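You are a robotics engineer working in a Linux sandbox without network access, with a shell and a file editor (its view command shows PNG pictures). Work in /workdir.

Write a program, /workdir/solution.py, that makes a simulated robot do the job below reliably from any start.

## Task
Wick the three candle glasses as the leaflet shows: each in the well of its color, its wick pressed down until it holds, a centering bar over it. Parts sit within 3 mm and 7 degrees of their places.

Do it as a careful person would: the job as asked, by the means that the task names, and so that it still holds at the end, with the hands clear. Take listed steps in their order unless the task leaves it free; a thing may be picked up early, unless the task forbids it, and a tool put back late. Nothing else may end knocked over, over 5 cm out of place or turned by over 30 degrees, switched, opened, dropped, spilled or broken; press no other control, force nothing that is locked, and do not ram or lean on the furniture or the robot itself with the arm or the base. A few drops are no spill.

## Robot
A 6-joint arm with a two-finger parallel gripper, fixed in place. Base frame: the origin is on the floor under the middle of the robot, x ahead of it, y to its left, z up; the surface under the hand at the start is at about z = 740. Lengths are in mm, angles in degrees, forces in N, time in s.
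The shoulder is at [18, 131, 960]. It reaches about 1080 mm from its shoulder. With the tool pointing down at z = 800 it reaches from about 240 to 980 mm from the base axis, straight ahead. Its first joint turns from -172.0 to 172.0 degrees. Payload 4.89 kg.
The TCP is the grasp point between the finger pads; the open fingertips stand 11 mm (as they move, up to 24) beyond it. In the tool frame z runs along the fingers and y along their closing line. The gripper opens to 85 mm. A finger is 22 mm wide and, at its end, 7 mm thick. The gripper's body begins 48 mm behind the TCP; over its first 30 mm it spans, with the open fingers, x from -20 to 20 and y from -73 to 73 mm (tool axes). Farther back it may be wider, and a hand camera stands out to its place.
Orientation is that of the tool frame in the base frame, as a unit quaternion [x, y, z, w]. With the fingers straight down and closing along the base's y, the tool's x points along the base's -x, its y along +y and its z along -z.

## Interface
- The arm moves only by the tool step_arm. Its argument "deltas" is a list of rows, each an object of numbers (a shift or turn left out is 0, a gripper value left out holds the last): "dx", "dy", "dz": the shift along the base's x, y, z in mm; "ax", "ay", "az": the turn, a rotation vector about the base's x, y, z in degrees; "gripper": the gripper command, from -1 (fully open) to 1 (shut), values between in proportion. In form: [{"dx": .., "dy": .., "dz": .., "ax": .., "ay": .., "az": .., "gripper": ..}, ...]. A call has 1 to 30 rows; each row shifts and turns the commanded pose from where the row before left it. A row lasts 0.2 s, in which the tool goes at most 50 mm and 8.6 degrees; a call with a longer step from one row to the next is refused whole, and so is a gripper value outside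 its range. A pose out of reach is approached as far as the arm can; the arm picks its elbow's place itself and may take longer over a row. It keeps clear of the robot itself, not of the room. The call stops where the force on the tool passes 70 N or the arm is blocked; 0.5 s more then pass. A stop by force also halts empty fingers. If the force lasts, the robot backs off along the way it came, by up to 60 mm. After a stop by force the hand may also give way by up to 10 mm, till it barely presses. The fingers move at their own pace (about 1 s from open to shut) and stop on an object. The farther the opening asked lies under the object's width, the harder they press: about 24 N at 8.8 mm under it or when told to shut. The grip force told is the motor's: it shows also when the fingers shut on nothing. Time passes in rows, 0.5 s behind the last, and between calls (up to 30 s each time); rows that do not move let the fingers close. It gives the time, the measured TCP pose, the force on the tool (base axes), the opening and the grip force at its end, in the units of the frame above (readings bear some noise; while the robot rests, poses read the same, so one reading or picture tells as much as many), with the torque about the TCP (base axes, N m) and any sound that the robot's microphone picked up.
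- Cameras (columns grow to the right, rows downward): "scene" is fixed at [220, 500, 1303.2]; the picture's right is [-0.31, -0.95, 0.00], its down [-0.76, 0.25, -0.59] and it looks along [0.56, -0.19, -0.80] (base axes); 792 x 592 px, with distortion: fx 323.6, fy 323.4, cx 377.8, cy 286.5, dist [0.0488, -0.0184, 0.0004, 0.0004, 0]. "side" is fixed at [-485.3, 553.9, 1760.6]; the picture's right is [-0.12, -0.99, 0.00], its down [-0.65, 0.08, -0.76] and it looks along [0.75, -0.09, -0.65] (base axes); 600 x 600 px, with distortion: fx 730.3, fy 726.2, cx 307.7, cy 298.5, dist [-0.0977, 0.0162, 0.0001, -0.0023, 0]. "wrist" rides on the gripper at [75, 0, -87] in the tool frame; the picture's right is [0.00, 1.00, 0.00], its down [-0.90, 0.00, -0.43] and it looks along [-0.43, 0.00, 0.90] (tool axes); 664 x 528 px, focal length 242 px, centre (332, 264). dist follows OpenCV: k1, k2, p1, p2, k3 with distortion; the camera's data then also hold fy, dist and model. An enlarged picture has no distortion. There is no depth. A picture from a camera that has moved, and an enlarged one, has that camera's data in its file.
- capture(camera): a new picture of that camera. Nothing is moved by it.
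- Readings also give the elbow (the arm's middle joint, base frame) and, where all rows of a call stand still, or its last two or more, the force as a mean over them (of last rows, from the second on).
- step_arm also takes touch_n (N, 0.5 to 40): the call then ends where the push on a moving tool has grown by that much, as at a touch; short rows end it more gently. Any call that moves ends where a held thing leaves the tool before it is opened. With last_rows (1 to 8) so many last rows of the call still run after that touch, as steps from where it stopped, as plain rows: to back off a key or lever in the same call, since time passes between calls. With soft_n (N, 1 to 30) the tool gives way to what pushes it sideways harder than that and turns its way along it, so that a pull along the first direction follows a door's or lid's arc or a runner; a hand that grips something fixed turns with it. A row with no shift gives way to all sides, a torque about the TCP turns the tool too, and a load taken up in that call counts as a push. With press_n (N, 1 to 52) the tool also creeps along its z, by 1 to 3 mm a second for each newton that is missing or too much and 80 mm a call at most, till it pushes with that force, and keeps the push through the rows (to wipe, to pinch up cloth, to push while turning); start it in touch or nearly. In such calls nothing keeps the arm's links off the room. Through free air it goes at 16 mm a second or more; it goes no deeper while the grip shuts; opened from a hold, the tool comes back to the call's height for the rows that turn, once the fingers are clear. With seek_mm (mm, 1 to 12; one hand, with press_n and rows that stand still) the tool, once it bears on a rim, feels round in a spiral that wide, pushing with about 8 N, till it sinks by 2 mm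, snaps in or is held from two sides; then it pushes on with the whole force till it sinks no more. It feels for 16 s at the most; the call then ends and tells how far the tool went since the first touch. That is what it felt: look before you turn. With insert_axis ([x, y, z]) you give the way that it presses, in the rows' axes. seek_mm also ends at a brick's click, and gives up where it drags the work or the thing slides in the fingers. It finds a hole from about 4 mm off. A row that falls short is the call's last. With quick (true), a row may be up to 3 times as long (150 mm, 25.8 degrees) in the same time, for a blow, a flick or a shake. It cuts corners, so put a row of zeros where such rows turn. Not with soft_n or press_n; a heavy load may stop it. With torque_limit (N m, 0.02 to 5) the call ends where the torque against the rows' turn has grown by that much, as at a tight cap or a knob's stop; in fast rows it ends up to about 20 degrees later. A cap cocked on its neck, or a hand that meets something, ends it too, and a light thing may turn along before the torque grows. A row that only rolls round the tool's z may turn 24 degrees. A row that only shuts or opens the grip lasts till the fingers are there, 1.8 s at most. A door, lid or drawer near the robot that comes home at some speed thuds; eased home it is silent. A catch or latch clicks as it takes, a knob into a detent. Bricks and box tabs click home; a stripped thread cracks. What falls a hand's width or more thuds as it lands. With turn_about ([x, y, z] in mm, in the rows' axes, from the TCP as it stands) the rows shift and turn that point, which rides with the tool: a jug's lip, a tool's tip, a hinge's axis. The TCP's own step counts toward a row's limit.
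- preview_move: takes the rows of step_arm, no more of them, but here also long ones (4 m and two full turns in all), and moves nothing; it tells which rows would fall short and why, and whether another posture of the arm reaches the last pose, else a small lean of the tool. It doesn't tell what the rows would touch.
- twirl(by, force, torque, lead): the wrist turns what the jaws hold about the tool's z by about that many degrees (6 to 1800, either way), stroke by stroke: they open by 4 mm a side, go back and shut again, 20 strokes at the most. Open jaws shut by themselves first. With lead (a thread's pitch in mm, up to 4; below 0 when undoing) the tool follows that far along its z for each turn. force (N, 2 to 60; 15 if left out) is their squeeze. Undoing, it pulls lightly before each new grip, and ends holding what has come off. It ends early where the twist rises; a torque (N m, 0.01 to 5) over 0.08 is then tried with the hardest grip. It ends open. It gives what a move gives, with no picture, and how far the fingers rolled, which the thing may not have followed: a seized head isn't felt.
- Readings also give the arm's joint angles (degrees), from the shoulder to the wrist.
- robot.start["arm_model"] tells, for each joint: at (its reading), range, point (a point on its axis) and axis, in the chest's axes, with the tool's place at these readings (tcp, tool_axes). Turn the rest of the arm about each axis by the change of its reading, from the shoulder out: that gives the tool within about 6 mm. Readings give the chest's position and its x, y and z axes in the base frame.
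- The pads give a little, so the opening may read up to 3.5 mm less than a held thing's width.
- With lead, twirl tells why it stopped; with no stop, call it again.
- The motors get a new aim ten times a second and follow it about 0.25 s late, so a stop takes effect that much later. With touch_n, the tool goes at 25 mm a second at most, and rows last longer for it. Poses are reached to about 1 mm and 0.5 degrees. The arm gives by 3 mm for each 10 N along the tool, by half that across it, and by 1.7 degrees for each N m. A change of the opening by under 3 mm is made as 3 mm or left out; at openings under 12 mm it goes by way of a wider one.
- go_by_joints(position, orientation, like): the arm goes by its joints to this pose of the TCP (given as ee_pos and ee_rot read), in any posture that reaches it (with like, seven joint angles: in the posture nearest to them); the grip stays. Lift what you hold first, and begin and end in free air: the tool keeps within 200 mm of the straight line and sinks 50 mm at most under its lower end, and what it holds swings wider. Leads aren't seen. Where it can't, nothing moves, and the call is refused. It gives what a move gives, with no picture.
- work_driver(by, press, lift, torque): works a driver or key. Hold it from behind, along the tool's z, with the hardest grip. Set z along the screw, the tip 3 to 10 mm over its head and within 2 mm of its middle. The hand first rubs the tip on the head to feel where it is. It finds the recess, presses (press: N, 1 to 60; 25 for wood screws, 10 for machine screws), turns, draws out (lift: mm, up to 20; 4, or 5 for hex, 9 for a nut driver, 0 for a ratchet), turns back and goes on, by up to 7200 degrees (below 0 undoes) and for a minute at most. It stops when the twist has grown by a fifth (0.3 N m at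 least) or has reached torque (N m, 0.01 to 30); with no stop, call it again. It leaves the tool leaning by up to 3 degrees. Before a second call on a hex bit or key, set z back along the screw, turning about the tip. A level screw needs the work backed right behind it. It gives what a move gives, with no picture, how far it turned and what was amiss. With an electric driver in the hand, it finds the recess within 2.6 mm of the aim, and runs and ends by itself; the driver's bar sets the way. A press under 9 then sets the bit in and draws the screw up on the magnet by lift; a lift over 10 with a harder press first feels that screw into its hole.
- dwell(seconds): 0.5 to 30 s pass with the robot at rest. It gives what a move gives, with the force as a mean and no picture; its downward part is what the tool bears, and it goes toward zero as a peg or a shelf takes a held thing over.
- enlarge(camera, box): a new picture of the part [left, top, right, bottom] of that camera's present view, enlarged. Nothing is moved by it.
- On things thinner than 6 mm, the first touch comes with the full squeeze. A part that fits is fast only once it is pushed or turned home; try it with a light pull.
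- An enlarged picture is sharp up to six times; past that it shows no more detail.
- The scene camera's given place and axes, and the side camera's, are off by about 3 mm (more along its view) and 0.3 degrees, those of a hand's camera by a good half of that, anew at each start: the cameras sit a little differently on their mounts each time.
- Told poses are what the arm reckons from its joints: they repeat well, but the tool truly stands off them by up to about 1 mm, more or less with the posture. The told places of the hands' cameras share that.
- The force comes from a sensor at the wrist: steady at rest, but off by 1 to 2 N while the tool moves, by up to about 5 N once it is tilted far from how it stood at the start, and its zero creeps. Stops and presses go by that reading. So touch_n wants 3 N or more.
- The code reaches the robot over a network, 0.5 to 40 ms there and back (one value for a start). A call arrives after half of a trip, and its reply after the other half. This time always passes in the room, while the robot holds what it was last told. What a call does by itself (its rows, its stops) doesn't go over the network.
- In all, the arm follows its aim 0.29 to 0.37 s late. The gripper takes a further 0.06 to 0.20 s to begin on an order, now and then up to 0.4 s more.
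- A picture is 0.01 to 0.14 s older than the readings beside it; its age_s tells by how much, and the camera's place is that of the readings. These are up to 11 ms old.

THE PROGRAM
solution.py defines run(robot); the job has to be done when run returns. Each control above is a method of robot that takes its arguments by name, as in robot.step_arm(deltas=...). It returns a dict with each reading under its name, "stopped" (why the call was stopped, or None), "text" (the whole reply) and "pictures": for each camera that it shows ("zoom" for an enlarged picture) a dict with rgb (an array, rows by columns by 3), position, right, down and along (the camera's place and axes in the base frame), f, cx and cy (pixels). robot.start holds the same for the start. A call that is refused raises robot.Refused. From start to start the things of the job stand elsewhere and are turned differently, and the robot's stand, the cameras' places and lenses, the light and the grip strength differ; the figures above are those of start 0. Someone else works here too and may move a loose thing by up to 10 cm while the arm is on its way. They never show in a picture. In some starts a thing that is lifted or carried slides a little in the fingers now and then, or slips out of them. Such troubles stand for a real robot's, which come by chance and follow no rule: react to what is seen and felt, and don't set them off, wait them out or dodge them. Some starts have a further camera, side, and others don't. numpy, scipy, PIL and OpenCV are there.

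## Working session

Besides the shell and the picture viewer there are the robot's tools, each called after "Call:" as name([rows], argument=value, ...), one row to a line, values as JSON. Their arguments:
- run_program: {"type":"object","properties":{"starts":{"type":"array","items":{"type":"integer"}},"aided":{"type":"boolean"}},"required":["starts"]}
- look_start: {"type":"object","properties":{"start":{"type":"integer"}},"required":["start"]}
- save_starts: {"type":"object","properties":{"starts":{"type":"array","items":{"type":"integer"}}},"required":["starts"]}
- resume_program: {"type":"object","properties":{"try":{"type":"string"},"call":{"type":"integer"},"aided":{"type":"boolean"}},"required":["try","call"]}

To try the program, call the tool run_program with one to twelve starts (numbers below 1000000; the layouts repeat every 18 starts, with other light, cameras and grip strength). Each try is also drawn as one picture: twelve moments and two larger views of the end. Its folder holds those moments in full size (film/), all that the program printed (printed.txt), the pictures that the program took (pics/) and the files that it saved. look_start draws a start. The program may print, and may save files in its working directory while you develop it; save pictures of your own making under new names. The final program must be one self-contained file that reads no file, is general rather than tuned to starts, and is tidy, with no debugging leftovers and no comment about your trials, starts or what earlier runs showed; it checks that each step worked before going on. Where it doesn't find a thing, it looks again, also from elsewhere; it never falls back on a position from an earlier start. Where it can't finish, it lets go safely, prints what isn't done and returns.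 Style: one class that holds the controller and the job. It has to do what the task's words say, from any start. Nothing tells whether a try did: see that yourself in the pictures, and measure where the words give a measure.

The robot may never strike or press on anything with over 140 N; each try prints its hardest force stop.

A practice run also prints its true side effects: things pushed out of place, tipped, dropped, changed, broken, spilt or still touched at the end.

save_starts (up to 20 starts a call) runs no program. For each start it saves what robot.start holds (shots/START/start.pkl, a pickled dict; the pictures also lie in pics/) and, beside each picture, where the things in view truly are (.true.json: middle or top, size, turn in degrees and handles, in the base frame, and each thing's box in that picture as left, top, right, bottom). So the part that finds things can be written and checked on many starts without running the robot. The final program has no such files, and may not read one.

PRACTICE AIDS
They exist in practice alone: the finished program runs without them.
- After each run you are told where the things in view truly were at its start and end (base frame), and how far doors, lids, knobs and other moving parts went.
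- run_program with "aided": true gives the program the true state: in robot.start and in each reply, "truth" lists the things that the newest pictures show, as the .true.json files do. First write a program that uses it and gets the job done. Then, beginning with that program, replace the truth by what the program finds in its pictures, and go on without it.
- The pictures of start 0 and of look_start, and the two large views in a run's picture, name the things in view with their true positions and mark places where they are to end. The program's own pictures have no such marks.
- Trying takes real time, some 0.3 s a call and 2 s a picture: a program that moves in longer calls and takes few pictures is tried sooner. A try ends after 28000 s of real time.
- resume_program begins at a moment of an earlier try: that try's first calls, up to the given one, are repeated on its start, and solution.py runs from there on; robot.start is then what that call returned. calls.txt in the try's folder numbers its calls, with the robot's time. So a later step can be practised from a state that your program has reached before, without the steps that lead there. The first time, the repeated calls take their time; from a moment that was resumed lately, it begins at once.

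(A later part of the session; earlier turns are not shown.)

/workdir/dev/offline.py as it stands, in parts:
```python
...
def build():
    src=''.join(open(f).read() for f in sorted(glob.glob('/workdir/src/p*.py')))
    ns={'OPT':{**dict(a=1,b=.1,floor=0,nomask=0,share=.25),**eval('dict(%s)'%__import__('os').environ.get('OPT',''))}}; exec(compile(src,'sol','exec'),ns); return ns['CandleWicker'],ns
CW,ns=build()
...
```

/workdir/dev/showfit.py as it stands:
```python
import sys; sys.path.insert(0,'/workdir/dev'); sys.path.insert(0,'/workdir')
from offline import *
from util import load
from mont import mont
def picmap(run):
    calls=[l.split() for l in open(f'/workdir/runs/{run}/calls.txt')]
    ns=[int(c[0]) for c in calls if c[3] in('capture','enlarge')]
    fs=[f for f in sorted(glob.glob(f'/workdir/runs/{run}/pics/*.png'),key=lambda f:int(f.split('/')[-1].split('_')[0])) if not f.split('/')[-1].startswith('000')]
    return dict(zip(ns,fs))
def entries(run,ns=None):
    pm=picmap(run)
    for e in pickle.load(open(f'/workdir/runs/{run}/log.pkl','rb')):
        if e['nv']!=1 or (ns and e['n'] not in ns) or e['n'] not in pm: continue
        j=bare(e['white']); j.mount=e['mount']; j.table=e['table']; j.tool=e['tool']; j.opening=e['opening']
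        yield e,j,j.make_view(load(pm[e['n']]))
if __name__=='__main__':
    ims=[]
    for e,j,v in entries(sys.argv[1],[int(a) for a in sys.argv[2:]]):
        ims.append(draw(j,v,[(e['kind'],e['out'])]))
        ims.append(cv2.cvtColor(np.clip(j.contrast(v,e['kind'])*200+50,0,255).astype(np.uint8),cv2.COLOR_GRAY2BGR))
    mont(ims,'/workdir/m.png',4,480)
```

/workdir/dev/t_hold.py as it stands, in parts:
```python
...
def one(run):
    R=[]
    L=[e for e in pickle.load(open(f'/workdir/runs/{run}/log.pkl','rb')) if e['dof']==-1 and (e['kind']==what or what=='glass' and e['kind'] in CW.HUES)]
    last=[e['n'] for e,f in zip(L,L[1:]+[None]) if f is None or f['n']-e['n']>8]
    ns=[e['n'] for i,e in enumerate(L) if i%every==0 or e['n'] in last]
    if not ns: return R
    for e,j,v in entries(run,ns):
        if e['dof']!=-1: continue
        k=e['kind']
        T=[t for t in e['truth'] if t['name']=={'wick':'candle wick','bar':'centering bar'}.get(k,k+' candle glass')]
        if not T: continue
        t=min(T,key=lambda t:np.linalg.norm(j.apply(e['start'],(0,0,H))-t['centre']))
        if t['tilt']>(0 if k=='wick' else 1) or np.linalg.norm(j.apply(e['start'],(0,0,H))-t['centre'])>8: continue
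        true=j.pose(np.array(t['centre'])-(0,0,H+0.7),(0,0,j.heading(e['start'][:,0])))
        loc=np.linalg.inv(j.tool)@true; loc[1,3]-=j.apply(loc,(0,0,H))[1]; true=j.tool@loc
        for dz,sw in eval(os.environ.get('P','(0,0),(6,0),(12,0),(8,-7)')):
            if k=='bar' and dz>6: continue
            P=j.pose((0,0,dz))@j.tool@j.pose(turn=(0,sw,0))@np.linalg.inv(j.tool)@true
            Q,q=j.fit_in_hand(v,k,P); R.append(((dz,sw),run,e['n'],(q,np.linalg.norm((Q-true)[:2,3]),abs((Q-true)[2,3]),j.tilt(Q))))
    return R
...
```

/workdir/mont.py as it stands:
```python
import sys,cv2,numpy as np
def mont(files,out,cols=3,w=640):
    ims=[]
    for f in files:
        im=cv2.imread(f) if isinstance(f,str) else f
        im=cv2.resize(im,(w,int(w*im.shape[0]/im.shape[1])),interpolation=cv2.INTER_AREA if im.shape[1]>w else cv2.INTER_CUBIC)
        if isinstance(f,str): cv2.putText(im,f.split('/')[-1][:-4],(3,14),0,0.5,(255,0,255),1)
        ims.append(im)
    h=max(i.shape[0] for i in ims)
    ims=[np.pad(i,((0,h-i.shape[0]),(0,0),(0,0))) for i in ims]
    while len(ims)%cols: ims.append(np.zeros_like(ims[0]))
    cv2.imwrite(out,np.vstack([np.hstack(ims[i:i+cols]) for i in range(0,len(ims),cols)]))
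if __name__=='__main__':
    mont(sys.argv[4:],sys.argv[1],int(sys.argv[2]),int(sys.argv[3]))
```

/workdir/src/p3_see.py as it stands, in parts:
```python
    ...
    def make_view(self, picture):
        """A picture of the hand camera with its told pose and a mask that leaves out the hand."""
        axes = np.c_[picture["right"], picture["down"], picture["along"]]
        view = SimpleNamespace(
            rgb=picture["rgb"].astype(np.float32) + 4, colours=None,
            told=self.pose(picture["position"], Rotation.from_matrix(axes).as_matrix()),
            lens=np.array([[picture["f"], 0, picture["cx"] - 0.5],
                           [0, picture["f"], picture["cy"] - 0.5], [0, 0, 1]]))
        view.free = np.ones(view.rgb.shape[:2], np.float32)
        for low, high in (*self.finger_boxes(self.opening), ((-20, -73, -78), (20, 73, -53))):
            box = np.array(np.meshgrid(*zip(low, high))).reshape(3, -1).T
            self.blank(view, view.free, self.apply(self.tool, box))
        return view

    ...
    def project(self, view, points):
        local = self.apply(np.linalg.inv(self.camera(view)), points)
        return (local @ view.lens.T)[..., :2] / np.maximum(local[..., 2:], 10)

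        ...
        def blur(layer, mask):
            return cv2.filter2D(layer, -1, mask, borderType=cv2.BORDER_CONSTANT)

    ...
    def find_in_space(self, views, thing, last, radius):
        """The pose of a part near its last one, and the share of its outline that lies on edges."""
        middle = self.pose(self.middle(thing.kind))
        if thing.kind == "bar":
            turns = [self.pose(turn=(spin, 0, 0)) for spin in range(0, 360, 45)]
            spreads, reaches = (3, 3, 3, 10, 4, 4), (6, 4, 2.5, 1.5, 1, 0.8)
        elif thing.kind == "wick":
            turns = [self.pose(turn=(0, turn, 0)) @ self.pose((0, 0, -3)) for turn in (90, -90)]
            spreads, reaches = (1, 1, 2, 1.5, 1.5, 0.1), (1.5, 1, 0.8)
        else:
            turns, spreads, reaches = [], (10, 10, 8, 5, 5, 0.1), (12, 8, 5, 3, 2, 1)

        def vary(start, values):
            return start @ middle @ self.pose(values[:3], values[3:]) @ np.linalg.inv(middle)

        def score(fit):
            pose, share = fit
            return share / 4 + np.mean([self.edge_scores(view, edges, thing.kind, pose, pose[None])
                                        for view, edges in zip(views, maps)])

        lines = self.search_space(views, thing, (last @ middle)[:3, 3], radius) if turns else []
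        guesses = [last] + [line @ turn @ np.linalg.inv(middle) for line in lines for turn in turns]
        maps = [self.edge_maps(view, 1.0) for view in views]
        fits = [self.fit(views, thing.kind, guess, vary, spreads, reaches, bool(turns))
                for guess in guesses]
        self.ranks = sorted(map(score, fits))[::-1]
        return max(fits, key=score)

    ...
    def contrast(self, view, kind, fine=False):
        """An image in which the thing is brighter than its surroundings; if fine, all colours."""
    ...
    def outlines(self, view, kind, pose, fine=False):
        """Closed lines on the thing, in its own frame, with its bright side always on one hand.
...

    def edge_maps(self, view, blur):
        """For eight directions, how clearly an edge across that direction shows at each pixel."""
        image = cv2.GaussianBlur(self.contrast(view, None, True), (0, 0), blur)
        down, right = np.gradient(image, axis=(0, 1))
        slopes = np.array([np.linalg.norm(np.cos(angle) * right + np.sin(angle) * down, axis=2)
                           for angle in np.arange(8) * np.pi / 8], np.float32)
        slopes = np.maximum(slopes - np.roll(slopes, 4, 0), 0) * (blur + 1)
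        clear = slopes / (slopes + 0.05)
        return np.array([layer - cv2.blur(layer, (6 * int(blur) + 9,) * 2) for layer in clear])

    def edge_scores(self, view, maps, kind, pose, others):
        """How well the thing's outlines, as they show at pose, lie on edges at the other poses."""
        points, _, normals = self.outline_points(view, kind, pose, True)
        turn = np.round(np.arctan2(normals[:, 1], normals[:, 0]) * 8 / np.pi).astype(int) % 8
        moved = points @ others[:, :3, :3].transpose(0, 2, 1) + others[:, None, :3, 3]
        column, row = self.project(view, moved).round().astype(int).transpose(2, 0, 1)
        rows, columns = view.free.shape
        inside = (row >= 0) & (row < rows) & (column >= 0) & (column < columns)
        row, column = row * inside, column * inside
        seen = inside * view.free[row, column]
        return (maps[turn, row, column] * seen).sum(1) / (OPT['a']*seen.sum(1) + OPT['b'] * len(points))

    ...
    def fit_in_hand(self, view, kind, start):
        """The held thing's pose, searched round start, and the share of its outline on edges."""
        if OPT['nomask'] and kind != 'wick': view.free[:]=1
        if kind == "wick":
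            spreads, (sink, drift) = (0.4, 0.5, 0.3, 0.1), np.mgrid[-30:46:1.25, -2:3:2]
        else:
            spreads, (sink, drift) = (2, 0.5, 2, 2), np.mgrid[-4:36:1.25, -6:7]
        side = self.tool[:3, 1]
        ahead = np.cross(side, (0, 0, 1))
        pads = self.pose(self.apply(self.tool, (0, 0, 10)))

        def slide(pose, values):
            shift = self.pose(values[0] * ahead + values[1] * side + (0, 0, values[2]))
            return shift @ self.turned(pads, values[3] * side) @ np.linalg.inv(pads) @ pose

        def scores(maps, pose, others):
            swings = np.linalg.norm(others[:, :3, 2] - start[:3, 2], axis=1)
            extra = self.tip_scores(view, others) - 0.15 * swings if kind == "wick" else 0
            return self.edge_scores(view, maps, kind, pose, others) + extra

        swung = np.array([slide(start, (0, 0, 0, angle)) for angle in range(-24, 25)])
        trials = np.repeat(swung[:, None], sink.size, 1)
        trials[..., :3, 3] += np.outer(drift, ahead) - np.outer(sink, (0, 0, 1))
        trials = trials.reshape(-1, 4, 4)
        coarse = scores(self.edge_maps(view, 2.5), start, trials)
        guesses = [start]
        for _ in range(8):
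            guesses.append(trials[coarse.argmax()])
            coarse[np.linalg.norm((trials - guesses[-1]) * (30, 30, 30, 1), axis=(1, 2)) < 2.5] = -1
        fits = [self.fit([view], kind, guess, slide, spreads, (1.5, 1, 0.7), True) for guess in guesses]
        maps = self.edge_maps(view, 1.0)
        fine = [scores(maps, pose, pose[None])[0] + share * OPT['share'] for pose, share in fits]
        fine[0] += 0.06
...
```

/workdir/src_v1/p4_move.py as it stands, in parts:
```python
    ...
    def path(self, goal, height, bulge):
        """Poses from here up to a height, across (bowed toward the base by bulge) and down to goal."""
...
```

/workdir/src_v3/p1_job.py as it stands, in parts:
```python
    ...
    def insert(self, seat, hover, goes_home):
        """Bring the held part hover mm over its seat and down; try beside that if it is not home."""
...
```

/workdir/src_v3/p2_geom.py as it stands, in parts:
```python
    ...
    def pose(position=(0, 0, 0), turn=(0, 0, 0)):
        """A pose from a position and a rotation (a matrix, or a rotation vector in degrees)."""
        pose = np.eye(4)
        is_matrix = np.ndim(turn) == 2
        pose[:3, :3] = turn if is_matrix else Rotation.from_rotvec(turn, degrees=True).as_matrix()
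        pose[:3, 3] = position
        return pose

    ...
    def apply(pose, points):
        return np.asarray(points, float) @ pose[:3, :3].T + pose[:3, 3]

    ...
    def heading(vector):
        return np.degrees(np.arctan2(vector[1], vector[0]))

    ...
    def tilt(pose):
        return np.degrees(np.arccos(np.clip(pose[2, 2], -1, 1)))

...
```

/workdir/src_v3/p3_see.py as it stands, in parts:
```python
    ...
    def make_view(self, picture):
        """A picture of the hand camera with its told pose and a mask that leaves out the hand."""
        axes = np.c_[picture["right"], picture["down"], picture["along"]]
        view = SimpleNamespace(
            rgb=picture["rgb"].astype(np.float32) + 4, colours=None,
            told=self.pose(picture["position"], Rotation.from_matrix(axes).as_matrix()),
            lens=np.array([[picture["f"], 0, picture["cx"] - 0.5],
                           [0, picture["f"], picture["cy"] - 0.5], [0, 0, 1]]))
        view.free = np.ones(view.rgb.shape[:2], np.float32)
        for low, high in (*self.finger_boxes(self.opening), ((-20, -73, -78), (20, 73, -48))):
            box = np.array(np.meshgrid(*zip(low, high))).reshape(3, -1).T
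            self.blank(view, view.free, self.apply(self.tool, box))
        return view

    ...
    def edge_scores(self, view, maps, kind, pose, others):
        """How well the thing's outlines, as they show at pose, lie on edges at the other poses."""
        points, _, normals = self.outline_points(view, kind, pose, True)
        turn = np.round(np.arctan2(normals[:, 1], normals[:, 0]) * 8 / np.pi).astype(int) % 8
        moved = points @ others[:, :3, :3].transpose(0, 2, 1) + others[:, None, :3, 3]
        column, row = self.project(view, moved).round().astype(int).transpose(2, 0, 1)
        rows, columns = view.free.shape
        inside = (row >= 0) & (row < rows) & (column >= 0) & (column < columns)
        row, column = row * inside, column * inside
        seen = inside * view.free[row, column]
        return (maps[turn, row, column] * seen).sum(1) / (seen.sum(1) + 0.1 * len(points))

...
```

```bash
cd /workdir && cat > dev/t_g2.py <<'E'
import sys; sys.path.insert(0,'/workdir/dev')
from showfit import *
ims=[]
for a in sys.argv[1:]:
    run,n,dz,sw=a.split(':'); dz=float(dz); sw=float(sw)
    for e,j,v in entries(run,[int(n)]):
        k=e['kind']; H={'wick':55.5,'bar':7}.get(k,33)
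        T=[t for t in e['truth'] if t['name']=={'wick':'candle wick','bar':'centering bar'}.get(k,k+' candle glass')]
        t=min(T,key=lambda t:np.linalg.norm(j.apply(e['start'],(0,0,H))-t['centre']))
        true=j.pose(np.array(t['centre'])-(0,0,H+0.7),(0,0,j.heading(e['start'][:,0])))
        loc=np.linalg.inv(j.tool)@true; loc[1,3]-=j.apply(loc,(0,0,H))[1]; true=j.tool@loc
        P=j.pose((0,0,dz))@j.tool@j.pose(turn=(0,sw,0))@np.linalg.inv(j.tool)@true
        Q,q=j.fit_in_hand(v,k,P); Q0,q0=j.fit_in_hand(v,k,true)
        m=j.edge_maps(v,1.0); m2=j.edge_maps(v,2.5)
        for nm,X,qq in (('found',Q,q),('true',Q0,q0)): print(a,nm,(X-true)[:3,3],'tilt %.1f q %.2f fine %.3f coarse %.3f'%(j.tilt(X),qq,j.edge_scores(v,m,k,X,X[None])[0],j.edge_scores(v,m2,k,P,X[None])[0]))
        im=np.clip(v.rgb-4,0,255).astype(np.uint8)[...,::-1].copy(); raw=im.copy()
        for X,c in ((Q0,(0,255,0)),(Q,(0,0,255))):
            for l in j.outlines(v,k,X,True): cv2.polylines(im,[(j.project(v,j.apply(X,l))*16).round().astype(np.int32)],True,c,1,cv2.LINE_AA,4)
        ims+=[raw,im] if k!='wick' else [raw[:,182:482],im[:,182:482]]
mont(ims,'/workdir/m.png',4 if k!='wick' else 8,420 if k!='wick' else 220)
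E
rm -f m.png; OPT="a=0,b=.8,nomask=1" python3 dev/t_g2.py 013_start2:35:6:0 013_start1:88:12:0 013_start1:36:8:-7 016_start12:47:8:-7
```

```text
013_start2:35:6:0 found [ 4.86  4.54 -3.2 ] tilt 2.4 q 0.63 fine 0.130 coarse 0.112
013_start2:35:6:0 true [ 1.63 -0.27 -0.35] tilt 0.0 q 0.86 fine 0.216 coarse 0.180
013_start1:88:12:0 found [ 2.36 -0.63 12.69] tilt 2.2 q 0.65 fine 0.136 coarse 0.118
013_start1:88:12:0 true [ 1.14 -0.82 -0.08] tilt 0.2 q 0.86 fine 0.244 coarse 0.201
013_start1:36:8:-7 found [-2.32 -2.02  3.12] tilt 0.7 q 0.69 fine 0.167 coarse 0.137
013_start1:36:8:-7 true [ 1.06 -0.1   0.3 ] tilt 0.0 q 0.89 fine 0.228 coarse 0.188
016_start12:47:8:-7 found [-0.17 -1.03 -2.17] tilt 6.9 q 0.66 fine 0.161 coarse 0.158
016_start12:47:8:-7 true [ 0.52 -0.3  -0.75] tilt 0.1 q 0.91 fine 0.239 coarse 0.203
```

View /workdir/m.png

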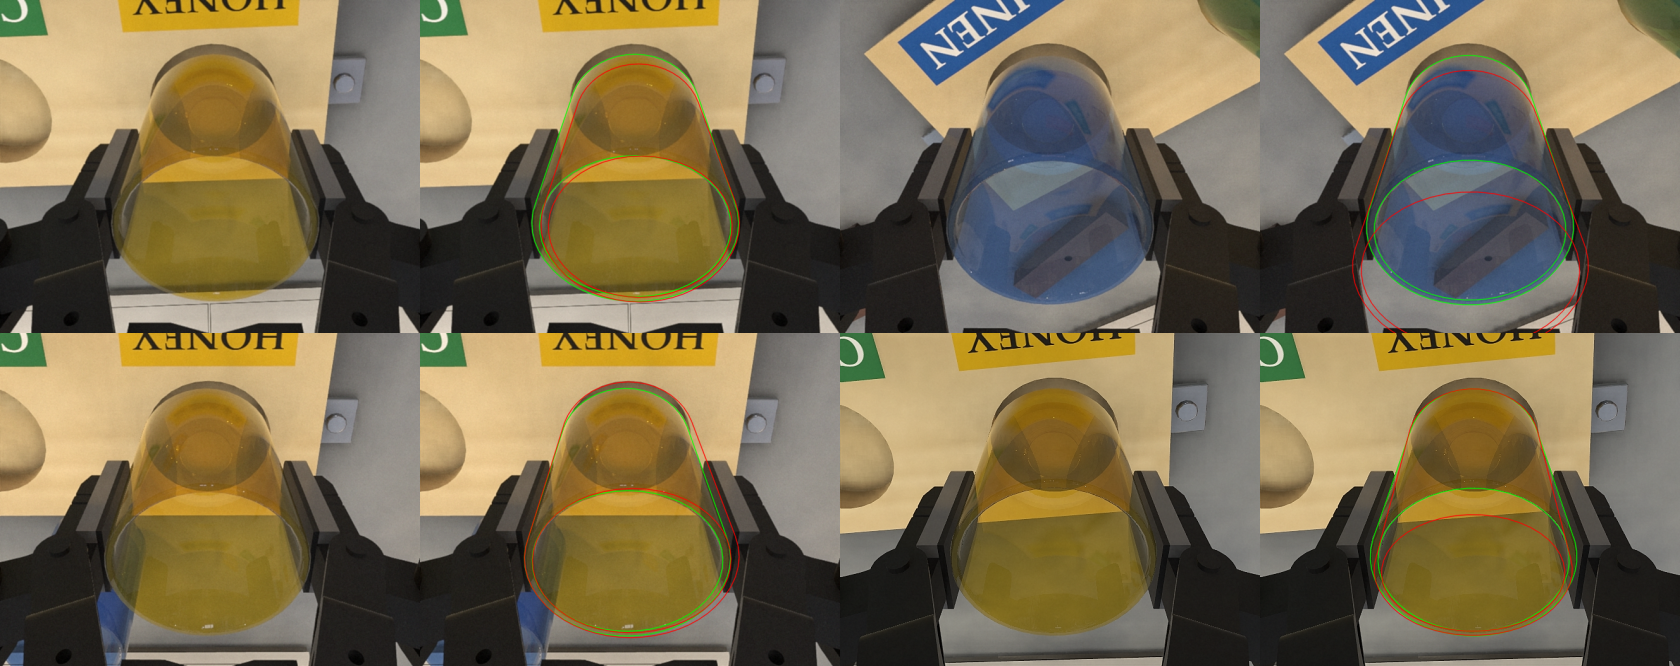

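```bash
cd /workdir && cat > dev/t_g3.py <<'E'
import sys; sys.path.insert(0,'/workdir/dev')
from showfit import *
for a in sys.argv[1:]:
    run,n,dz,sw=a.split(':'); dz=float(dz); sw=float(sw)
    for e,j,v in entries(run,[int(n)]):
        k=e['kind']; H={'wick':55.5,'bar':7}.get(k,33)
        T=[t for t in e['truth'] if t['name']=={'wick':'candle wick','bar':'centering bar'}.get(k,k+' candle glass')]
        t=min(T,key=lambda t:np.linalg.norm(j.apply(e['start'],(0,0,H))-t['centre']))
        true=j.pose(np.array(t['centre'])-(0,0,H+0.7),(0,0,j.heading(e['start'][:,0])))
        loc=np.linalg.inv(j.tool)@true; loc[1,3]-=j.apply(loc,(0,0,H))[1]; true=j.tool@loc
        P=j.pose((0,0,dz))@j.tool@j.pose(turn=(0,sw,0))@np.linalg.inv(j.tool)@true
        m=j.edge_maps(v,1.0); m2=j.edge_maps(v,2.5)
        f=j.fit
        def g(views,kind,pose,*a):
            X,q=f(views,kind,pose,*a); L=lambda X:(j.tool[:3,:3].T@(X-true)[:3,3])
            print('  ',L(pose),'%.1f'%j.tilt(pose),'coarse %.3f'%j.edge_scores(v,m2,k,P,pose[None])[0],'->',L(X),'%.1f'%j.tilt(X),'q %.2f fine %.3f'%(q,j.edge_scores(v,m,k,X,X[None])[0])); return X,q
        j.fit=g; print(a); j.fit_in_hand(v,k,P)
E
OPT="a=0,b=.8,nomask=1" python3 dev/t_g3.py 013_start2:35:6:0 013_start1:88:12:0 013_start1:36:8:-7
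```

```text
013_start2:35:6:0
   [-0.03 -0.01 -6.  ] 0.0 coarse -0.005 -> [ 2.73  0.2  -7.84] 0.2 q 0.47 fine 0.105
   [ 5.64 -0.01 -3.88] 3.0 coarse 0.133 -> [ 5.08 -0.1  -3.19] 2.8 q 0.60 fine 0.112
   [-8.21  0.01  2.54] 4.0 coarse 0.128 -> [-8.4  -0.1   2.64] 4.2 q 0.65 fine 0.107
   [ 0.88 -0.01 -2.49] 2.0 coarse 0.120 -> [ 1.02 -0.17 -2.39] 0.9 q 0.57 fine 0.085
   [-6.09  0.01  3.8 ] 2.0 coarse 0.109 -> [-6.63  0.07  3.23] 2.4 q 0.63 fine 0.130
   [ 7.3  -0.01 -4.07] 6.0 coarse 0.103 -> [ 5.17 -0.14 -3.21] 2.8 q 0.57 fine 0.100
   [-1.23 -0.01 -2.5 ] 4.0 coarse 0.098 -> [ 0.29 -0.19 -2.38] 2.0 q 0.57 fine 0.078
   [ 3.99 -0.01 -2.52] 0.0 coarse 0.095 -> [ 3.28  0.21 -2.  ] 0.8 q 0.59 fine 0.109
   [-9.87  0.01  2.45] 7.0 coarse 0.094 -> [-9.15 -0.02  2.63] 5.5 q 0.59 fine 0.101
013_start1:88:12:0
   [ -0.1    0.01 -12.  ] 0.0 coarse -0.013 -> [ -2.31  -1.04 -12.68] 2.2 q 0.65 fine 0.136
   [ 0.19 -0.03 19.83] 11.0 coarse 0.117 -> [ 0.27 -0.72 17.5 ] 9.8 q 0.47 fine 0.129
   [ 0.71 -0.02 17.41] 10.0 coarse 0.113 -> [ 0.38 -0.8  17.01] 9.6 q 0.50 fine 0.144
   [-7.35 -0.    2.76] 3.0 coarse 0.105 -> [-2.19 -1.03 -0.97] 1.6 q 0.66 fine 0.149
   [-4.91 -0.    1.51] 2.0 coarse 0.096 -> [-1.72 -1.02 -1.1 ] 1.3 q 0.68 fine 0.143
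   [ 1.24 -0.02 14.97] 9.0 coarse 0.094 -> [ 0.58 -0.98 16.03] 9.2 q 0.49 fine 0.126
   [ 0.18 -0.01 11.47] 2.0 coarse 0.092 -> [-0.66 -0.1  11.45] 3.1 q 0.52 fine 0.119
   [-1.26 -0.02 13.96] 3.0 coarse 0.090 -> [-0.8  -0.11 11.69] 3.3 q 0.52 fine 0.112
   [ 1.51 -0.02 17.04] 14.0 coarse 0.089 -> [ 1.13 -0.52 17.33] 12.7 q 0.44 fine 0.097
013_start1:36:8:-7
   [-5.98  0.02 -8.34] 7.0 coarse 0.023 -> [ -4.14  -0.22 -10.17] 6.9 q 0.49 fine 0.074
   [ 3.9   0.01 -3.06] 2.0 coarse 0.145 -> [ 3.07  0.22 -3.11] 0.7 q 0.69 fine 0.167
   [ 1.81  0.01 -1.86] 0.0 coarse 0.122 -> [ 2.82  0.23 -3.09] 0.4 q 0.61 fine 0.170
   [ 4.63  0.01 -1.86] 7.0 coarse 0.119 -> [ 1.73 -0.69 -0.37] 4.7 q 0.63 fine 0.117
   [-0.05 -0.01  2.57] 15.0 coarse 0.110 -> [-0.35  0.2   2.53] 14.5 q 0.55 fine 0.067
   [-6.56 -0.01  4.44] 3.0 coarse 0.108 -> [-3.47  1.01  3.56] 4.9 q 0.51 fine 0.054
   [-0.82  0.01 -2.01] 3.0 coarse 0.107 -> [-1.12 -0.47 -0.55] 1.9 q 0.64 fine 0.112
   [-8.2  -0.01  4.38] 0.0 coarse 0.106 -> [-8.46  0.21  5.1 ] 0.9 q 0.53 fine 0.079
   [-2.29 -0.01  3.05] 9.0 coarse 0.104 -> [1.07 0.07 0.93] 10.2 q 0.58 fine 0.071
```

```bash
cd /workdir && python3 - <<'E'
p='src/p3_see.py'; s=open(p).read()
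s=s.replace("coarse = scores(self.edge_maps(view, 2.5), start, trials)","""coarse = scores(self.edge_maps(view, 2.5) if not OPT['post'] else np.array([cv2.GaussianBlur(m,(0,0),OPT['post'])*OPT['gain'] for m in self.edge_maps(view, OPT['pre'])]), start, trials)""")
s=s.replace("""        return np.array([layer - cv2.blur(layer, (6 * int(blur) + 9,) * 2) for layer in clear])""","""        return np.array([layer - cv2.blur(layer, (OPT['win'] or 6 * int(blur) + 9,) * 2) for layer in clear])""")
open(p,'w').write(s)
s=open('dev/offline.py').read()
s=s.replace("a=1,b=.1,floor=0,nomask=0,","a=0,b=.8,floor=0,nomask=1,post=0,pre=1,gain=2,win=0,")
open('dev/offline.py','w').write(s)
E
for o in "post=2.5" "post=2.5,win=31" "post=4,win=41,pre=1.3" ; do echo "OPT $o"; P="(0,0),(6,0),(12,0),(30,0),(8,-7)" OPT=$o python3 dev/t_hold.py glass 40 '01[36]_*' | cut -c1-150; done
```

```text
OPT post=2.5
(0, 0) 37 qmin 0.75 med [0.86 0.58 0.58 0.15] max [1.66 1.77 1.34] bad 0 []
(6, 0) 37 qmin 0.55 med [0.86 0.58 0.59 0.16] max [6.59 4.24 2.4 ] bad 2 [('0132', 33), ('0132', 35)]
(12, 0) 37 qmin 0.51 med [0.88 0.58 0.63 0.15] max [ 2.62 12.75  2.19] bad 3 [('0131', 88), ('0132', 33), ('0132', 35)]
(30, 0) 37 qmin 0.50 med [0.87 0.58 0.63 0.16] max [ 3.   32.29  1.34] bad 2 [('0132', 33), ('0132', 35)]
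(8, -7) 37 qmin 0.56 med [0.87 0.58 0.64 0.15] max [6.58 9.52 7.  ] bad 2 [('0132', 33), ('0132', 35)]
OPT post=2.5,win=31
(0, 0) 37 qmin 0.75 med [0.86 0.58 0.58 0.15] max [1.66 1.77 1.34] bad 0 []
(6, 0) 37 qmin 0.64 med [0.86 0.58 0.59 0.15] max [6.99 3.23 2.69] bad 1 [('0132', 35)]
(12, 0) 37 qmin 0.61 med [0.87 0.58 0.58 0.15] max [6.68 3.23 2.42] bad 1 [('0132', 35)]
(30, 0) 37 qmin 0.59 med [0.87 0.58 0.63 0.15] max [6.63 3.25 2.82] bad 1 [('0132', 35)]
(8, -7) 37 qmin 0.61 med [0.87 0.58 0.63 0.15] max [6.58 3.24 2.27] bad 1 [('0132', 35)]
OPT post=4,win=41,pre=1.3
(0, 0) 37 qmin 0.75 med [0.86 0.58 0.58 0.15] max [1.66 1.77 1.34] bad 0 []
(6, 0) 37 qmin 0.75 med [0.87 0.58 0.58 0.15] max [1.69 1.73 1.34] bad 0 []
(12, 0) 37 qmin 0.62 med [0.87 0.58 0.58 0.16] max [6.45 2.9  2.54] bad 1 [('0132', 35)]
(30, 0) 37 qmin 0.62 med [0.87 0.58 0.62 0.15] max [6.93 3.23 2.63] bad 1 [('0132', 35)]
(8, -7) 37 qmin 0.61 med [0.87 0.58 0.62 0.15] max [6.58 3.24 2.27] bad 1 [('0132', 35)]
```

```bash
cd /workdir && OPT="post=4,win=41,pre=1.3" python3 dev/t_g3.py 013_start2:35:12:0 013_start2:35:0:0 | head -14;  for o in "post=0" "post=2.5,win=31" "post=4,win=41,pre=1.3" "post=2.5,win=31,a=1,b=.1"; do echo "OPT $o"; P="(0,0),(6,0),(12,0),(30,0),(8,-7)" OPT=$o python3 dev/t_hold.py wick 20 '01[36]_*' | cut -c1-150; done
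```

```text
013_start2:35:12:0
   [ -0.07  -0.03 -12.  ] 0.0 coarse 0.031 -> [  2.53   0.2  -12.76] 0.1 q 0.51 fine 0.143
   [-0.21  0.01  3.1 ] 13.0 coarse 0.168 -> [ 2.1  -0.31  1.1 ] 13.4 q 0.50 fine 0.183
   [-7.34  0.01  2.81] 3.0 coarse 0.211 -> [-8.49 -0.08  2.71] 4.3 q 0.65 fine 0.209
   [-1.96  0.01  3.53] 9.0 coarse 0.161 -> [ 0.42 -0.85  1.64] 8.9 q 0.61 fine 0.219
   [ 3.89 -0.   -2.32] 2.0 coarse 0.160 -> [ 5.12 -0.14 -3.13] 2.8 q 0.58 fine 0.190
   [-3.73  0.01  3.83] 5.0 coarse 0.145 -> [-1.54 -0.18  2.11] 4.9 q 0.51 fine 0.135
   [2.08 0.01 1.45] 16.0 coarse 0.164 -> [3.64 0.17 0.01] 16.2 q 0.49 fine 0.146
   [-0.91 -0.   -0.97] 2.0 coarse 0.125 -> [ 1.15 -0.16 -2.42] 0.8 q 0.59 fine 0.175
   [-4.89  0.    1.55] 2.0 coarse 0.158 -> [-6.43 -0.08  2.93] 2.5 q 0.62 fine 0.229
013_start2:35:0:0
   [ 0. -0. -0.] 0.0 coarse 0.083 -> [-1.02 -1.3   0.36] 0.0 q 0.86 fine 0.343
   [-7.96  0.01  3.55] 3.0 coarse 0.200 -> [-8.41 -0.09  2.65] 4.2 q 0.65 fine 0.207
   [-5.31  0.    2.29] 2.0 coarse 0.197 -> [-6.61  0.07  3.23] 2.4 q 0.61 fine 0.229
OPT post=0
(0, 0) 22 qmin 0.65 med [0.9  0.54 0.6  0.25] max [1.58 0.9  0.3 ] bad 0 []
(6, 0) 22 qmin 0.64 med [0.92 0.68 1.25 0.7 ] max [2.04 3.79 1.3 ] bad 0 []
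(12, 0) 22 qmin 0.63 med [0.92 0.72 0.85 0.3 ] max [2.02 3.49 1.3 ] bad 0 []
(30, 0) 22 qmin 0.65 med [0.92 0.73 1.16 0.3 ] max [2.08 4.14 5.3 ] bad 4 [('0139', 115), ('01612', 272), ('0168', 234), ('0168', 281)]
(8, -7) 22 qmin 0.65 med [0.91 0.49 0.89 0.3 ] max [1.41 2.52 0.98] bad 0 []
OPT post=2.5,win=31
(0, 0) 22 qmin 0.65 med [0.9  0.54 0.6  0.25] max [1.58 0.9  0.3 ] bad 0 []
(6, 0) 22 qmin 0.64 med [0.92 0.82 1.41 0.85] max [2.04 4.85 1.3 ] bad 1 [('0168', 185)]
(12, 0) 22 qmin 0.64 med [0.92 0.78 1.18 0.98] max [2.02 4.84 1.81] bad 1 [('0168', 185)]
(30, 0) 22 qmin 0.69 med [0.92 0.83 1.61 0.97] max [2.2  4.86 5.3 ] bad 5 [('0139', 115), ('01612', 209), ('01612', 231), ('01612', 272), ('0168', 214
(8, -7) 22 qmin 0.65 med [0.91 0.52 1.22 0.27] max [1.52 2.52 0.98] bad 0 []
OPT post=4,win=41,pre=1.3
(0, 0) 22 qmin 0.65 med [0.9  0.54 0.6  0.25] max [1.58 0.9  0.3 ] bad 0 []
(6, 0) 22 qmin 0.64 med [0.92 0.62 1.29 0.88] max [2.04 3.79 1.3 ] bad 0 []
(12, 0) 22 qmin 0.64 med [0.92 0.6  1.18 1.01] max [2.02 3.81 1.81] bad 0 []
(30, 0) 22 qmin 0.65 med [0.92 0.7  1.29 0.99] max [2.2  3.94 5.3 ] bad 5 [('0131', 110), ('0139', 115), ('01612', 231), ('01612', 272), ('0168', 281)
(8, -7) 22 qmin 0.63 med [0.92 0.56 0.88 0.3 ] max [ 4.11 10.92  3.86] bad 1 [('0168', 214)]
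OPT post=2.5,win=31,a=1,b=.1
(0, 0) 22 qmin 0.65 med [0.9  0.54 0.6  0.25] max [1.58 0.9  0.3 ] bad 0 []
(6, 0) 22 qmin 0.64 med [0.92 0.81 1.7  1.  ] max [2.04 4.85 1.3 ] bad 1 [('0168', 185)]
(12, 0) 22 qmin 0.64 med [0.92 0.78 1.3  1.02] max [2.02 4.84 1.81] bad 1 [('0168', 185)]
(30, 0) 22 qmin 0.65 med [0.91 0.81 1.42 0.83] max [2.08 4.99 5.3 ] bad 2 [('01612', 272), ('0168', 185)]
(8, -7) 22 qmin 0.65 med [0.91 0.49 1.09 0.27] max [1.41 2.52 1.74] bad 0 []
```

```bash
cd /workdir && cp src_v3/p3_see.py src/p3_see.py && python3 - <<'E'
p='src/p3_see.py'; s=open(p).read()
s=s.replace("((-20, -73, -78), (20, 73, -48))","((-20, -73, -78), (20, 73, -53))")
a=s.index("    def edge_maps("); b=s.index("    def edge_scores(")
s=s[:a]+'''    def edge_maps(self, view, spread=0.1):
        """For eight directions, how clearly an edge across that direction shows near each pixel."""
        image = cv2.GaussianBlur(self.contrast(view, None, True), (0, 0), 1)
        down, right = np.gradient(image, axis=(0, 1))
        slopes = np.array([np.linalg.norm(np.cos(angle) * right + np.sin(angle) * down, axis=2)
                           for angle in np.arange(8) * np.pi / 8], np.float32)
        slopes = np.maximum(slopes - np.roll(slopes, 4, 0), 0)
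        window = (OPT['win'] + int(6 * spread),) * 2
        return np.array([cv2.GaussianBlur(clear, (0, 0), spread) - cv2.blur(clear, window)
                         for clear in slopes / (slopes + 0.025)]) * (1 + spread / 3)

'''+s[b:]
s=s.replace("self.edge_maps(view, 1.0)","self.edge_maps(view)").replace("self.edge_maps(view, 2.5)","self.edge_maps(view, OPT['post'])")
s=s.replace("""(seen.sum(1) + 0.1 * len(points))""","""(OPT['a']*seen.sum(1) + OPT['b'] * len(points))""")
s=s.replace("""            spreads, (sink, drift) = (0.4, 0.5, 0.3, 0.1), np.mgrid[-30:46:1.25, -2:3:2]
        else:
            spreads, (sink, drift) = (2, 0.5, 2, 2), np.mgrid[-4:36:1.25, -6:7]
""","""            spreads, shifts = (0.4, 0.5, 0.3, 0.1), np.mgrid[-2:3:2, -1:2, -45:31:1.25]
        else:
            spreads, shifts = (2, 0.5, 2, 2), np.mgrid[-6:7:1.5, -1:2, -36:5:1.5]
            view.free[:] = 1  # the part covers the fingers more than they cover it
""")
s=s.replace("""        trials = np.repeat(swung[:, None], sink.size, 1)
        trials[..., :3, 3] += np.outer(drift, ahead) - np.outer(sink, (0, 0, 1))
""","""        trials = np.repeat(swung[:, None], shifts[0].size, 1)
        trials[..., :3, 3] += shifts.reshape(3, -1).T @ (ahead, side, (0, 0, 1))
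""")
s=s.replace("for angle in range(-24, 25)]","for angle in np.arange(-24, 25, OPT['step'])]")
open(p,'w').write(s)
s=open('dev/offline.py').read()
s=s.replace("post=0,pre=1,gain=2,win=0,","post=3,win=15,step=1,")
open('dev/offline.py','w').write(s)
E
for o in "win=15" "win=25"; do for k in "glass 40" "wick 20" "bar 20"; do echo "OPT $o $k"; P="(0,0),(6,0),(30,0),(8,-7),(2,9)" OPT=$o python3 dev/t_hold.py $k '01[36]_*' | cut -c1-150; done; done
```

```text
OPT win=15 glass 40
(0, 0) 37 qmin 0.75 med [0.86 0.58 0.58 0.15] max [1.66 2.26 1.34] bad 0 []
(6, 0) 37 qmin 0.76 med [0.87 0.58 0.58 0.15] max [1.69 1.76 1.34] bad 0 []
(30, 0) 37 qmin 0.75 med [0.87 0.58 0.63 0.15] max [1.69 1.77 1.34] bad 0 []
(8, -7) 37 qmin 0.75 med [0.87 0.57 0.58 0.14] max [1.69 1.77 1.76] bad 0 []
(2, 9) 37 qmin 0.76 med [0.87 0.58 0.57 0.13] max [1.66 1.77 1.34] bad 0 []
OPT win=15 wick 20
(0, 0) 22 qmin 0.65 med [0.9  0.54 0.6  0.25] max [1.58 0.9  0.3 ] bad 0 []
(6, 0) 22 qmin 0.65 med [0.92 0.83 1.42 0.5 ] max [2.04 4.85 1.3 ] bad 1 [('0168', 185)]
(30, 0) 22 qmin 0.65 med [0.92 0.72 1.51 0.3 ] max [2.2  3.94 5.3 ] bad 3 [('0139', 115), ('01612', 231), ('01612', 272)]
(8, -7) 22 qmin 0.65 med [0.92 0.52 1.19 0.3 ] max [1.62 2.52 1.2 ] bad 0 []
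(2, 9) 22 qmin 0.64 med [0.91 0.71 1.36 0.3 ] max [2.67 4.66 5.3 ] bad 4 [('0131', 110), ('0132', 119), ('0139', 115), ('01612', 272)]
OPT win=15 bar 20
(0, 0) 17 qmin 0.85 med [0.94 0.62 0.85 0.17] max [1.49 2.   0.49] bad 0 []
(6, 0) 17 qmin 0.84 med [0.94 0.56 0.68 0.23] max [2.03 2.   1.42] bad 0 []
(2, 9) 17 qmin 0.83 med [0.95 0.6  0.83 0.15] max [2.09 2.01 0.54] bad 0 []
OPT win=25 glass 40
(0, 0) 37 qmin 0.75 med [0.86 0.58 0.58 0.15] max [1.66 2.26 1.34] bad 0 []
(6, 0) 37 qmin 0.76 med [0.87 0.58 0.6  0.14] max [1.69 1.76 1.34] bad 0 []
(30, 0) 37 qmin 0.75 med [0.87 0.58 0.6  0.15] max [1.71 1.77 1.34] bad 0 []
(8, -7) 37 qmin 0.75 med [0.87 0.57 0.58 0.13] max [1.69 1.77 1.34] bad 0 []
(2, 9) 37 qmin 0.76 med [0.87 0.58 0.57 0.13] max [1.66 1.77 1.34] bad 0 []
OPT win=25 wick 20
(0, 0) 22 qmin 0.65 med [0.9  0.54 0.6  0.25] max [1.58 0.9  0.3 ] bad 0 []
(6, 0) 22 qmin 0.64 med [0.92 0.77 1.34 0.75] max [2.04 4.85 1.3 ] bad 1 [('0168', 185)]
(30, 0) 22 qmin 0.69 med [0.92 0.97 1.67 1.02] max [2.2  4.86 5.3 ] bad 4 [('0139', 115), ('01612', 231), ('01612', 272), ('0168', 214)]
(8, -7) 22 qmin 0.63 med [0.91 0.56 1.22 0.3 ] max [1.62 3.53 0.98] bad 0 []
(2, 9) 22 qmin 0.64 med [0.91 0.74 1.64 0.69] max [2.86 4.66 5.3 ] bad 6 [('0131', 110), ('0132', 119), ('0139', 115), ('01611', 235), ('01612', 272)]
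OPT win=25 bar 20
(0, 0) 17 qmin 0.85 med [0.94 0.62 0.85 0.17] max [1.49 2.   0.49] bad 0 []
(6, 0) 17 qmin 0.84 med [0.94 0.56 0.66 0.23] max [2.03 2.   1.42] bad 0 []
(2, 9) 17 qmin 0.83 med [0.94 0.63 0.86 0.17] max [2.09 1.98 0.49] bad 0 []
```

```bash
cd /workdir && python3 - <<'E'
p='src/p3_see.py'; s=open(p).read()
s=s.replace("(OPT['win'] + int(6 * spread),)","(15 + int(6 * spread),)").replace("OPT['post']","3").replace("np.arange(-24, 25, OPT['step'])","range(-24, 25)")
s=s.replace("""        seen = inside * view.free[row, column]
        return (maps[turn, row, column] * seen).sum(1) / (OPT['a']*seen.sum(1) + OPT['b'] * len(points))""","""        return 1.25 * (maps[turn, row, column] * view.free[row, column] * inside).mean(1)""")
assert 'OPT' not in s
open(p,'w').write(s)
E
awk '/^G .* bar/{f=1} f' runs/016_start12/log.txt | cut -c1-170 | head -60
```

```text
G 296 t 483.1 bar [642.7 440.2 738.9] lean 0 roll 157 open 32
  f 299 bar 3 q 1.00 [643.3 440.9 738.9] moved [1.1 1.3 0. ] est-true [ 0.3 -0.1 -1.1] tilt 0 yaw -130.0
  ! 307 ['stopped in row 3: the held thing left the tool; the commanded pose is '] [643.2, 440.9, 798.8] 0.0 [0.5, 0.0, 0.6]
yellow bar: it slipped out of the fingers
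    T 312 centering bar [643.0, 433.0, 749.0] tilt 90 yaw -177.0
  f 318 bar 6 q 0.41 [643.  430.3 741.5] moved [-0.9 -3.4  2.5] est-true [-0.1 -0.9 -0.7] tilt 90 yaw -177.0
  f 318 bar 6 q 0.37 [642.9 433.4 758.6] moved [ 1.   2.5 -5.4] est-true [-0.1 -0.2  2.6] tilt 90 yaw -177.0
  f 318 bar 6 q 0.42 [642.4 439.  758. ] moved [ 0.8  3.3 -3.9] est-true [-0.2 -0.7  7. ] tilt 90 yaw -177.0
  f 318 bar 6 q 0.75 [642.7 439.1 747.9] moved [ 1.1  1.3 -9. ] est-true [ 0.1 -0.9 -1. ] tilt 90 yaw -177.0
  f 318 bar 6 q 0.45 [641.3 439.  753.5] moved [-0.3  3.2  1.5] est-true [-1.3 -0.2  7.9] tilt 90 yaw -177.0
  f 318 bar 6 q 0.46 [641.9 438.2 747. ] moved [ 0.   7.4 -3. ] est-true [-0.9  3.   4.6] tilt 90 yaw -177.0
  f 318 bar 6 q 0.45 [642.  423.8 753.5] moved [-0.  -2.1  1.5] est-true [-1.2 -3.2  8.1] tilt 90 yaw -177.0
  f 318 bar 6 q 0.34 [641.9 425.3 750.8] moved [-0.3  1.5 -6.2] est-true [-1.5 -0.8  2.9] tilt 90 yaw -177.0
  f 318 bar 6 q 0.26 [643.1 427.3 761. ] moved [ 1.   1.4 -0.9] est-true [-0.1 -3.   5.5] tilt 90 yaw -177.0
  f 318 bar 6 q 0.35 [723.4 362.3 759.8] moved [ 2.5 -3.4 -9.1] est-true [ 0.3 -0.7  5.9] tilt 0 yaw -150.0
  f 318 bar 6 q 0.24 [725.1 360.9 763.4] moved [ 1.8 -0.5 -3.5] est-true [ 0.3 -0.  10.4] tilt 0 yaw -150.0
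  f 318 bar 6 q 0.27 [724.2 362.7 772.3] moved [ 0.   3.2 10.4] est-true [-2.1  4.7 23.9] tilt 0 yaw -150.0
  f 318 bar 6 q 0.30 [723.1 357.2 756.8] moved [ 0.2 -4.  -0.2] est-true [-3.2 -1.  11.6] tilt 0 yaw -150.0
  f 318 bar 6 q 0.38 [721.5 363.4 746.2] moved [ 1.1 -2.1 -8.8] est-true [ 0.5 -0.6  5.9] tilt 0 yaw -150.0
  f 318 bar 6 q 0.36 [720.4 370.7 752.6] moved [ 2.3  0.9 -4.5] est-true [-0.4  2.8 11. ] tilt 0 yaw -150.0
  f 318 bar 6 q 0.33 [718.  373.1 763.5] moved [0.8 1.4 1.6] est-true [-1.6  3.1 15.1] tilt 0 yaw -150.0
  f 318 bar 6 q 0.25 [722.  364.9 759. ] moved [ 3.6 -5.1 -7.9] est-true [ 0.2 -0.5  5.2] tilt 0 yaw -150.0
  f 325 bar 6 q 0.94 [642.7 439.2 748. ] moved [0.  0.1 0.1] est-true [ 0.1 -0.8 -1. ] tilt 90 yaw -177.0
  f 325 bar 6 q 0.40 [642.7 433.4 760.6] moved [-0.4  2.2 -3.3] est-true [-0.4  2.2  4.9] tilt 90 yaw -177.0
  f 325 bar 6 q 0.44 [641.5 439.2 759.7] moved [-1.4  3.1 -2.2] est-true [-1.2 -0.3  8.2] tilt 90 yaw -177.0
  f 325 bar 6 q 0.94 [642.7 439.2 748. ] moved [-0.1  1.  -9. ] est-true [ 0.1 -0.8 -1. ] tilt 90 yaw -177.0
  f 325 bar 6 q 0.40 [641.8 438.8 752.8] moved [-1.1  2.6  0.8] est-true [-0.8 -0.3  7.2] tilt 90 yaw -177.0
  f 325 bar 6 q 0.51 [642.2 438.5 747. ] moved [-0.9  7.3 -2.9] est-true [-0.7  3.1  4.6] tilt 90 yaw -177.0
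  f 325 bar 6 q 0.37 [642.6 424.4 753.2] moved [-0.6 -1.8  1.2] est-true [-0.7 -2.7  8. ] tilt 90 yaw -177.0
  f 325 bar 6 q 0.48 [643.  423.7 752.6] moved [-0.4 -0.5 -4.4] est-true [-0.4 -2.3  3.6] tilt 90 yaw -177.0
  f 325 bar 6 q 0.33 [643.  429.  758.6] moved [-0.2  2.8 -3.3] est-true [-0.1 -1.7  3. ] tilt 90 yaw -177.0
  f 325 bar 6 q 0.16 [674.1 432.4 766. ] moved [ 4.2 -1.6  1.8] est-true [33.  -1.1 10.3] tilt 90 yaw -177.0
  f 325 bar 6 q 0.15 [673.3 428.6 764.5] moved [ 2.  -0.6  2.1] est-true [32.3 -2.1  9.2] tilt 90 yaw -177.0
  f 325 bar 6 q 0.23 [676.4 429.5 750.3] moved [ 2.6  2.2 -7.8] est-true [32.8  3.   3.6] tilt 90 yaw -177.0
  f 325 bar 6 q 0.11 [682.  436.8 750.4] moved [ 6.1  7.3 -3.3] est-true [36.4  5.5  7.7] tilt 90 yaw -177.0
  f 325 bar 6 q 0.22 [679.9 431.5 752.7] moved [ 3.4 -3.1  0.7] est-true [34.8 -1.  10.3] tilt 90 yaw -177.0
  f 325 bar 6 q 0.19 [681.6 433.1 750.2] moved [ 6.4 -6.3 -3.5] est-true [36.2 -2.1  7.4] tilt 90 yaw -177.0
  f 325 bar 6 q 0.25 [674.8 441.7 755.7] moved [ 2.1  0.4 -2.4] est-true [32.1  1.9  4.8] tilt 90 yaw -177.0
  f 325 bar 6 q 0.11 [673.5 441.3 765.2] moved [3.  2.3 2.8] est-true [33.1  5.4 10.4] tilt 90 yaw -177.0
G 325 t 554.8 bar [642.7 439.2 748. ] lean 5 roll 22 open 28
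  f 328 bar 3 q 1.00 [642.5 439.3 748. ] moved [-0.2  0.1  0. ] est-true [-0.1 -0.7 -1. ] tilt 90 yaw -177.0
yellow bar: it has to be set down straight and taken anew
  . 357 ['stopped in row 12: the force on the tool changed by as much as was ask'] [607.0, -12.2, 770.8] 14.1 [0.7, 0.2, 0.5]
  p 359 off [0.3 0.1 3.1] F [-1.6  1.3  8.4] calls 4 []
  . 360 ['stopped in row 2: the force on the tool changed by as much as was aske'] [606.9, -12.2, 770.7] 14.1 [0.4, 0.2, 1.8]
  p 364 off [ 0.  -0.1  5.7] F [-2.   0.3  7.4] calls 5 []
    T 370 centering bar [605.0, -11.0, 749.0] tilt 90 yaw 165.0
  f 376 bar 6 q 0.45 [604.6 -13.7 740.9] moved [-0.9 -3.2  2. ] est-true [ 0.  -0.9 -1.3] tilt 90 yaw 165.0
  f 376 bar 6 q 0.40 [605.2 -10.7 760.9] moved [ 1.4  1.3 -3.1] est-true [0.4 1.1 4.9] tilt 90 yaw 165.0
  f 376 bar 6 q 0.39 [606.7  -2.7 752. ] moved [ 1.7  4.4 -9.9] est-true [-0.1  1.7  1.2] tilt 90 yaw 165.0
  f 376 bar 6 q 0.76 [606.8  -4.6 748.3] moved [ 1.3  0.6 -8.7] est-true [ 0.  -0.3 -0.8] tilt 90 yaw 165.0
  f 376 bar 6 q 0.38 [606.8  -6.3 750.6] moved [ 1.8  0.9 -1.4] est-true [ 0.2 -1.1  5.2] tilt 90 yaw 165.0
  f 376 bar 6 q 0.47 [604.5 -13.6 741.2] moved [ 0.7 -1.6 -8.8] est-true [-0.1 -0.9 -1.1] tilt 90 yaw 165.0
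  f 376 bar 6 q 0.31 [603.3 -20.  756.9] moved [ 0.7 -3.2  4.9] est-true [ 0.  -2.8 10.5] tilt 90 yaw 165.0
  f 376 bar 6 q 0.33 [603.7 -19.8 751.3] moved [ 1.5 -1.  -5.6] est-true [ 0.  -1.9  2.7] tilt 90 yaw 165.0
  f 376 bar 6 q 0.31 [603.5 -17.1 758.6] moved [ 0.9 -0.3 -3.3] est-true [-0.7 -3.2  3.3] tilt 90 yaw 165.0
  f 376 bar 6 q 0.22 [624.8 -15.9 762.7] moved [-5.1  3.  -1.1] est-true [22.2 -4.8  7.1] tilt 90 yaw 165.0
  f 376 bar 6 q 0.11 [634.2 -26.4 761.6] moved [ 4.7 -2.5 -0.4] est-true [ 32.6 -12.2   7.4] tilt 90 yaw 165.0
  f 376 bar 6 q 0.24 [626.2 -24.1 748.7] moved [-5.   2.4 -8.9] est-true [23.1 -6.4  0.4] tilt 90 yaw 165.0
  f 376 bar 6 q 0.21 [630.3 -21.  745.2] moved [-3.6  4.1 -8. ] est-true [24.2 -7.9  2.8] tilt 90 yaw 165.0
```

```bash
cd /workdir && cat dev/t_reach.py | head -30; cat > solution.py <<'E'
def run(robot):
    s=robot.start
    print(s['text'][:1200])
E

```

```text
import sys; sys.path.insert(0,'/workdir/dev')
from offline import *
st=pickle.load(open('/workdir/shots/8/start.pkl','rb'))
class R: start=st
j=CW(R)
L=[e for e in pickle.load(open('/workdir/runs/013_start8/log.pkl','rb')) if e['kind']=='leaflet']
e=max(L,key=lambda e:e['q']); print(e['out'][:3,3],j.heading(e['out'][:,0]),e['q'])
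j.add('leaflet',e['out'])
b=j.add('bar',j.pose((954,350,740),(0,0,-157)))
ob=j.obstacles(b)
print('bar in leaflet frame',j.apply(np.linalg.inv(e['out']),b.pose[:3,3]))
for lean in range(10,50,5):
    row=[]
    for off in (0,12,24,32):
        t=j.tool_pose((0,0,0),23,lean); h=5.5+4*abs(t[2,0]); t[:3,3]=j.apply(b.pose,(off,0,h))-j.finger_reach(18)*t[:3,2]
        ok=[m for m in (20,15,10,7,4,1.5,0,-5,-10,-20) if j.headroom(t,25,ob,m)<=0]
        row.append(ok[0] if ok else None)
    print(lean,row)
```

Call:
resume_program(try="016_start13", call=274)

```text
start 13: the program ran to its end; ended at 439 s after 0 calls; force stops 0; side effects: none; picture: runs/017_start13/film.png
truly, at the start (base frame, mm): yellow candle glass middle [363.0, 363.0, 773.0], turned 145.0 degrees; green candle glass middle [224.0, 557.0, 773.0], turned -165.0 degrees; blue candle glass middle [406.0, 602.0, 773.0], turned 171.0 degrees; centering bar middle [474.0, 243.0, 747.0], turned -63.0 degrees; centering bar middle [718.0, 369.0, 747.0], turned -24.0 degrees; centering bar middle [622.0, 78.0, 747.0], turned 40.0 degrees; candle wick middle [748.0, 211.0, 801.0], turned -30.0 degrees; candle wick middle [799.0, 181.0, 801.0], turned -30.0 degrees; candle wick middle [851.0, 151.0, 801.0], turned -30.0 degrees
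truly, at the end (base frame, mm): yellow candle glass middle [481.0, 481.0, 781.0], turned 143.0 degrees; green candle glass middle [551.0, 410.0, 781.0], turned 137.0 degrees; blue candle glass middle [221.0, 440.0, 773.0], turned 164.0 degrees; centering bar middle [474.0, 243.0, 747.0], turned -63.0 degrees; centering bar middle [718.0, 369.0, 747.0], turned -24.0 degrees; centering bar middle [622.0, 78.0, 747.0], turned 40.0 degrees; candle wick middle [748.0, 211.0, 801.0], turned -30.0 degrees; candle wick middle [799.0, 181.0, 801.0], turned -30.0 degrees; candle wick middle [851.0, 151.0, 801.0], turned -30.0 degrees
time_s: 439.1
ee_pos: [199.2, 405.5, 998.8]
ee_rot: [-0.442, 0.88, 0.074, 0.154]
ft_force: [-0.9, -1.4, 0.1]
torque: [0.16, -0.07, -0.01]
gripper_width: 85.2
grip_force: 0.0
joint angles: [52.9, -16.2, 0.0, 132.8, 136.2, 90.1, -0.4]
elbow: [-17.0, -89.9, 1368.1]
out of reach, approached as far as the arm can: row 12 (row 12: the arm would meet the robot's body; short by 6.0 mm and 8.0 degrees)
joints allow a turn about the tool's z of: [170.0, -170.0]
chest position: [0.0, -0.0, 959.9]
chest axes: [[1.0, 0.0, 0.0], [0.0, 1.0, 0.0], [0.0, 0.0, 1.0]]
```

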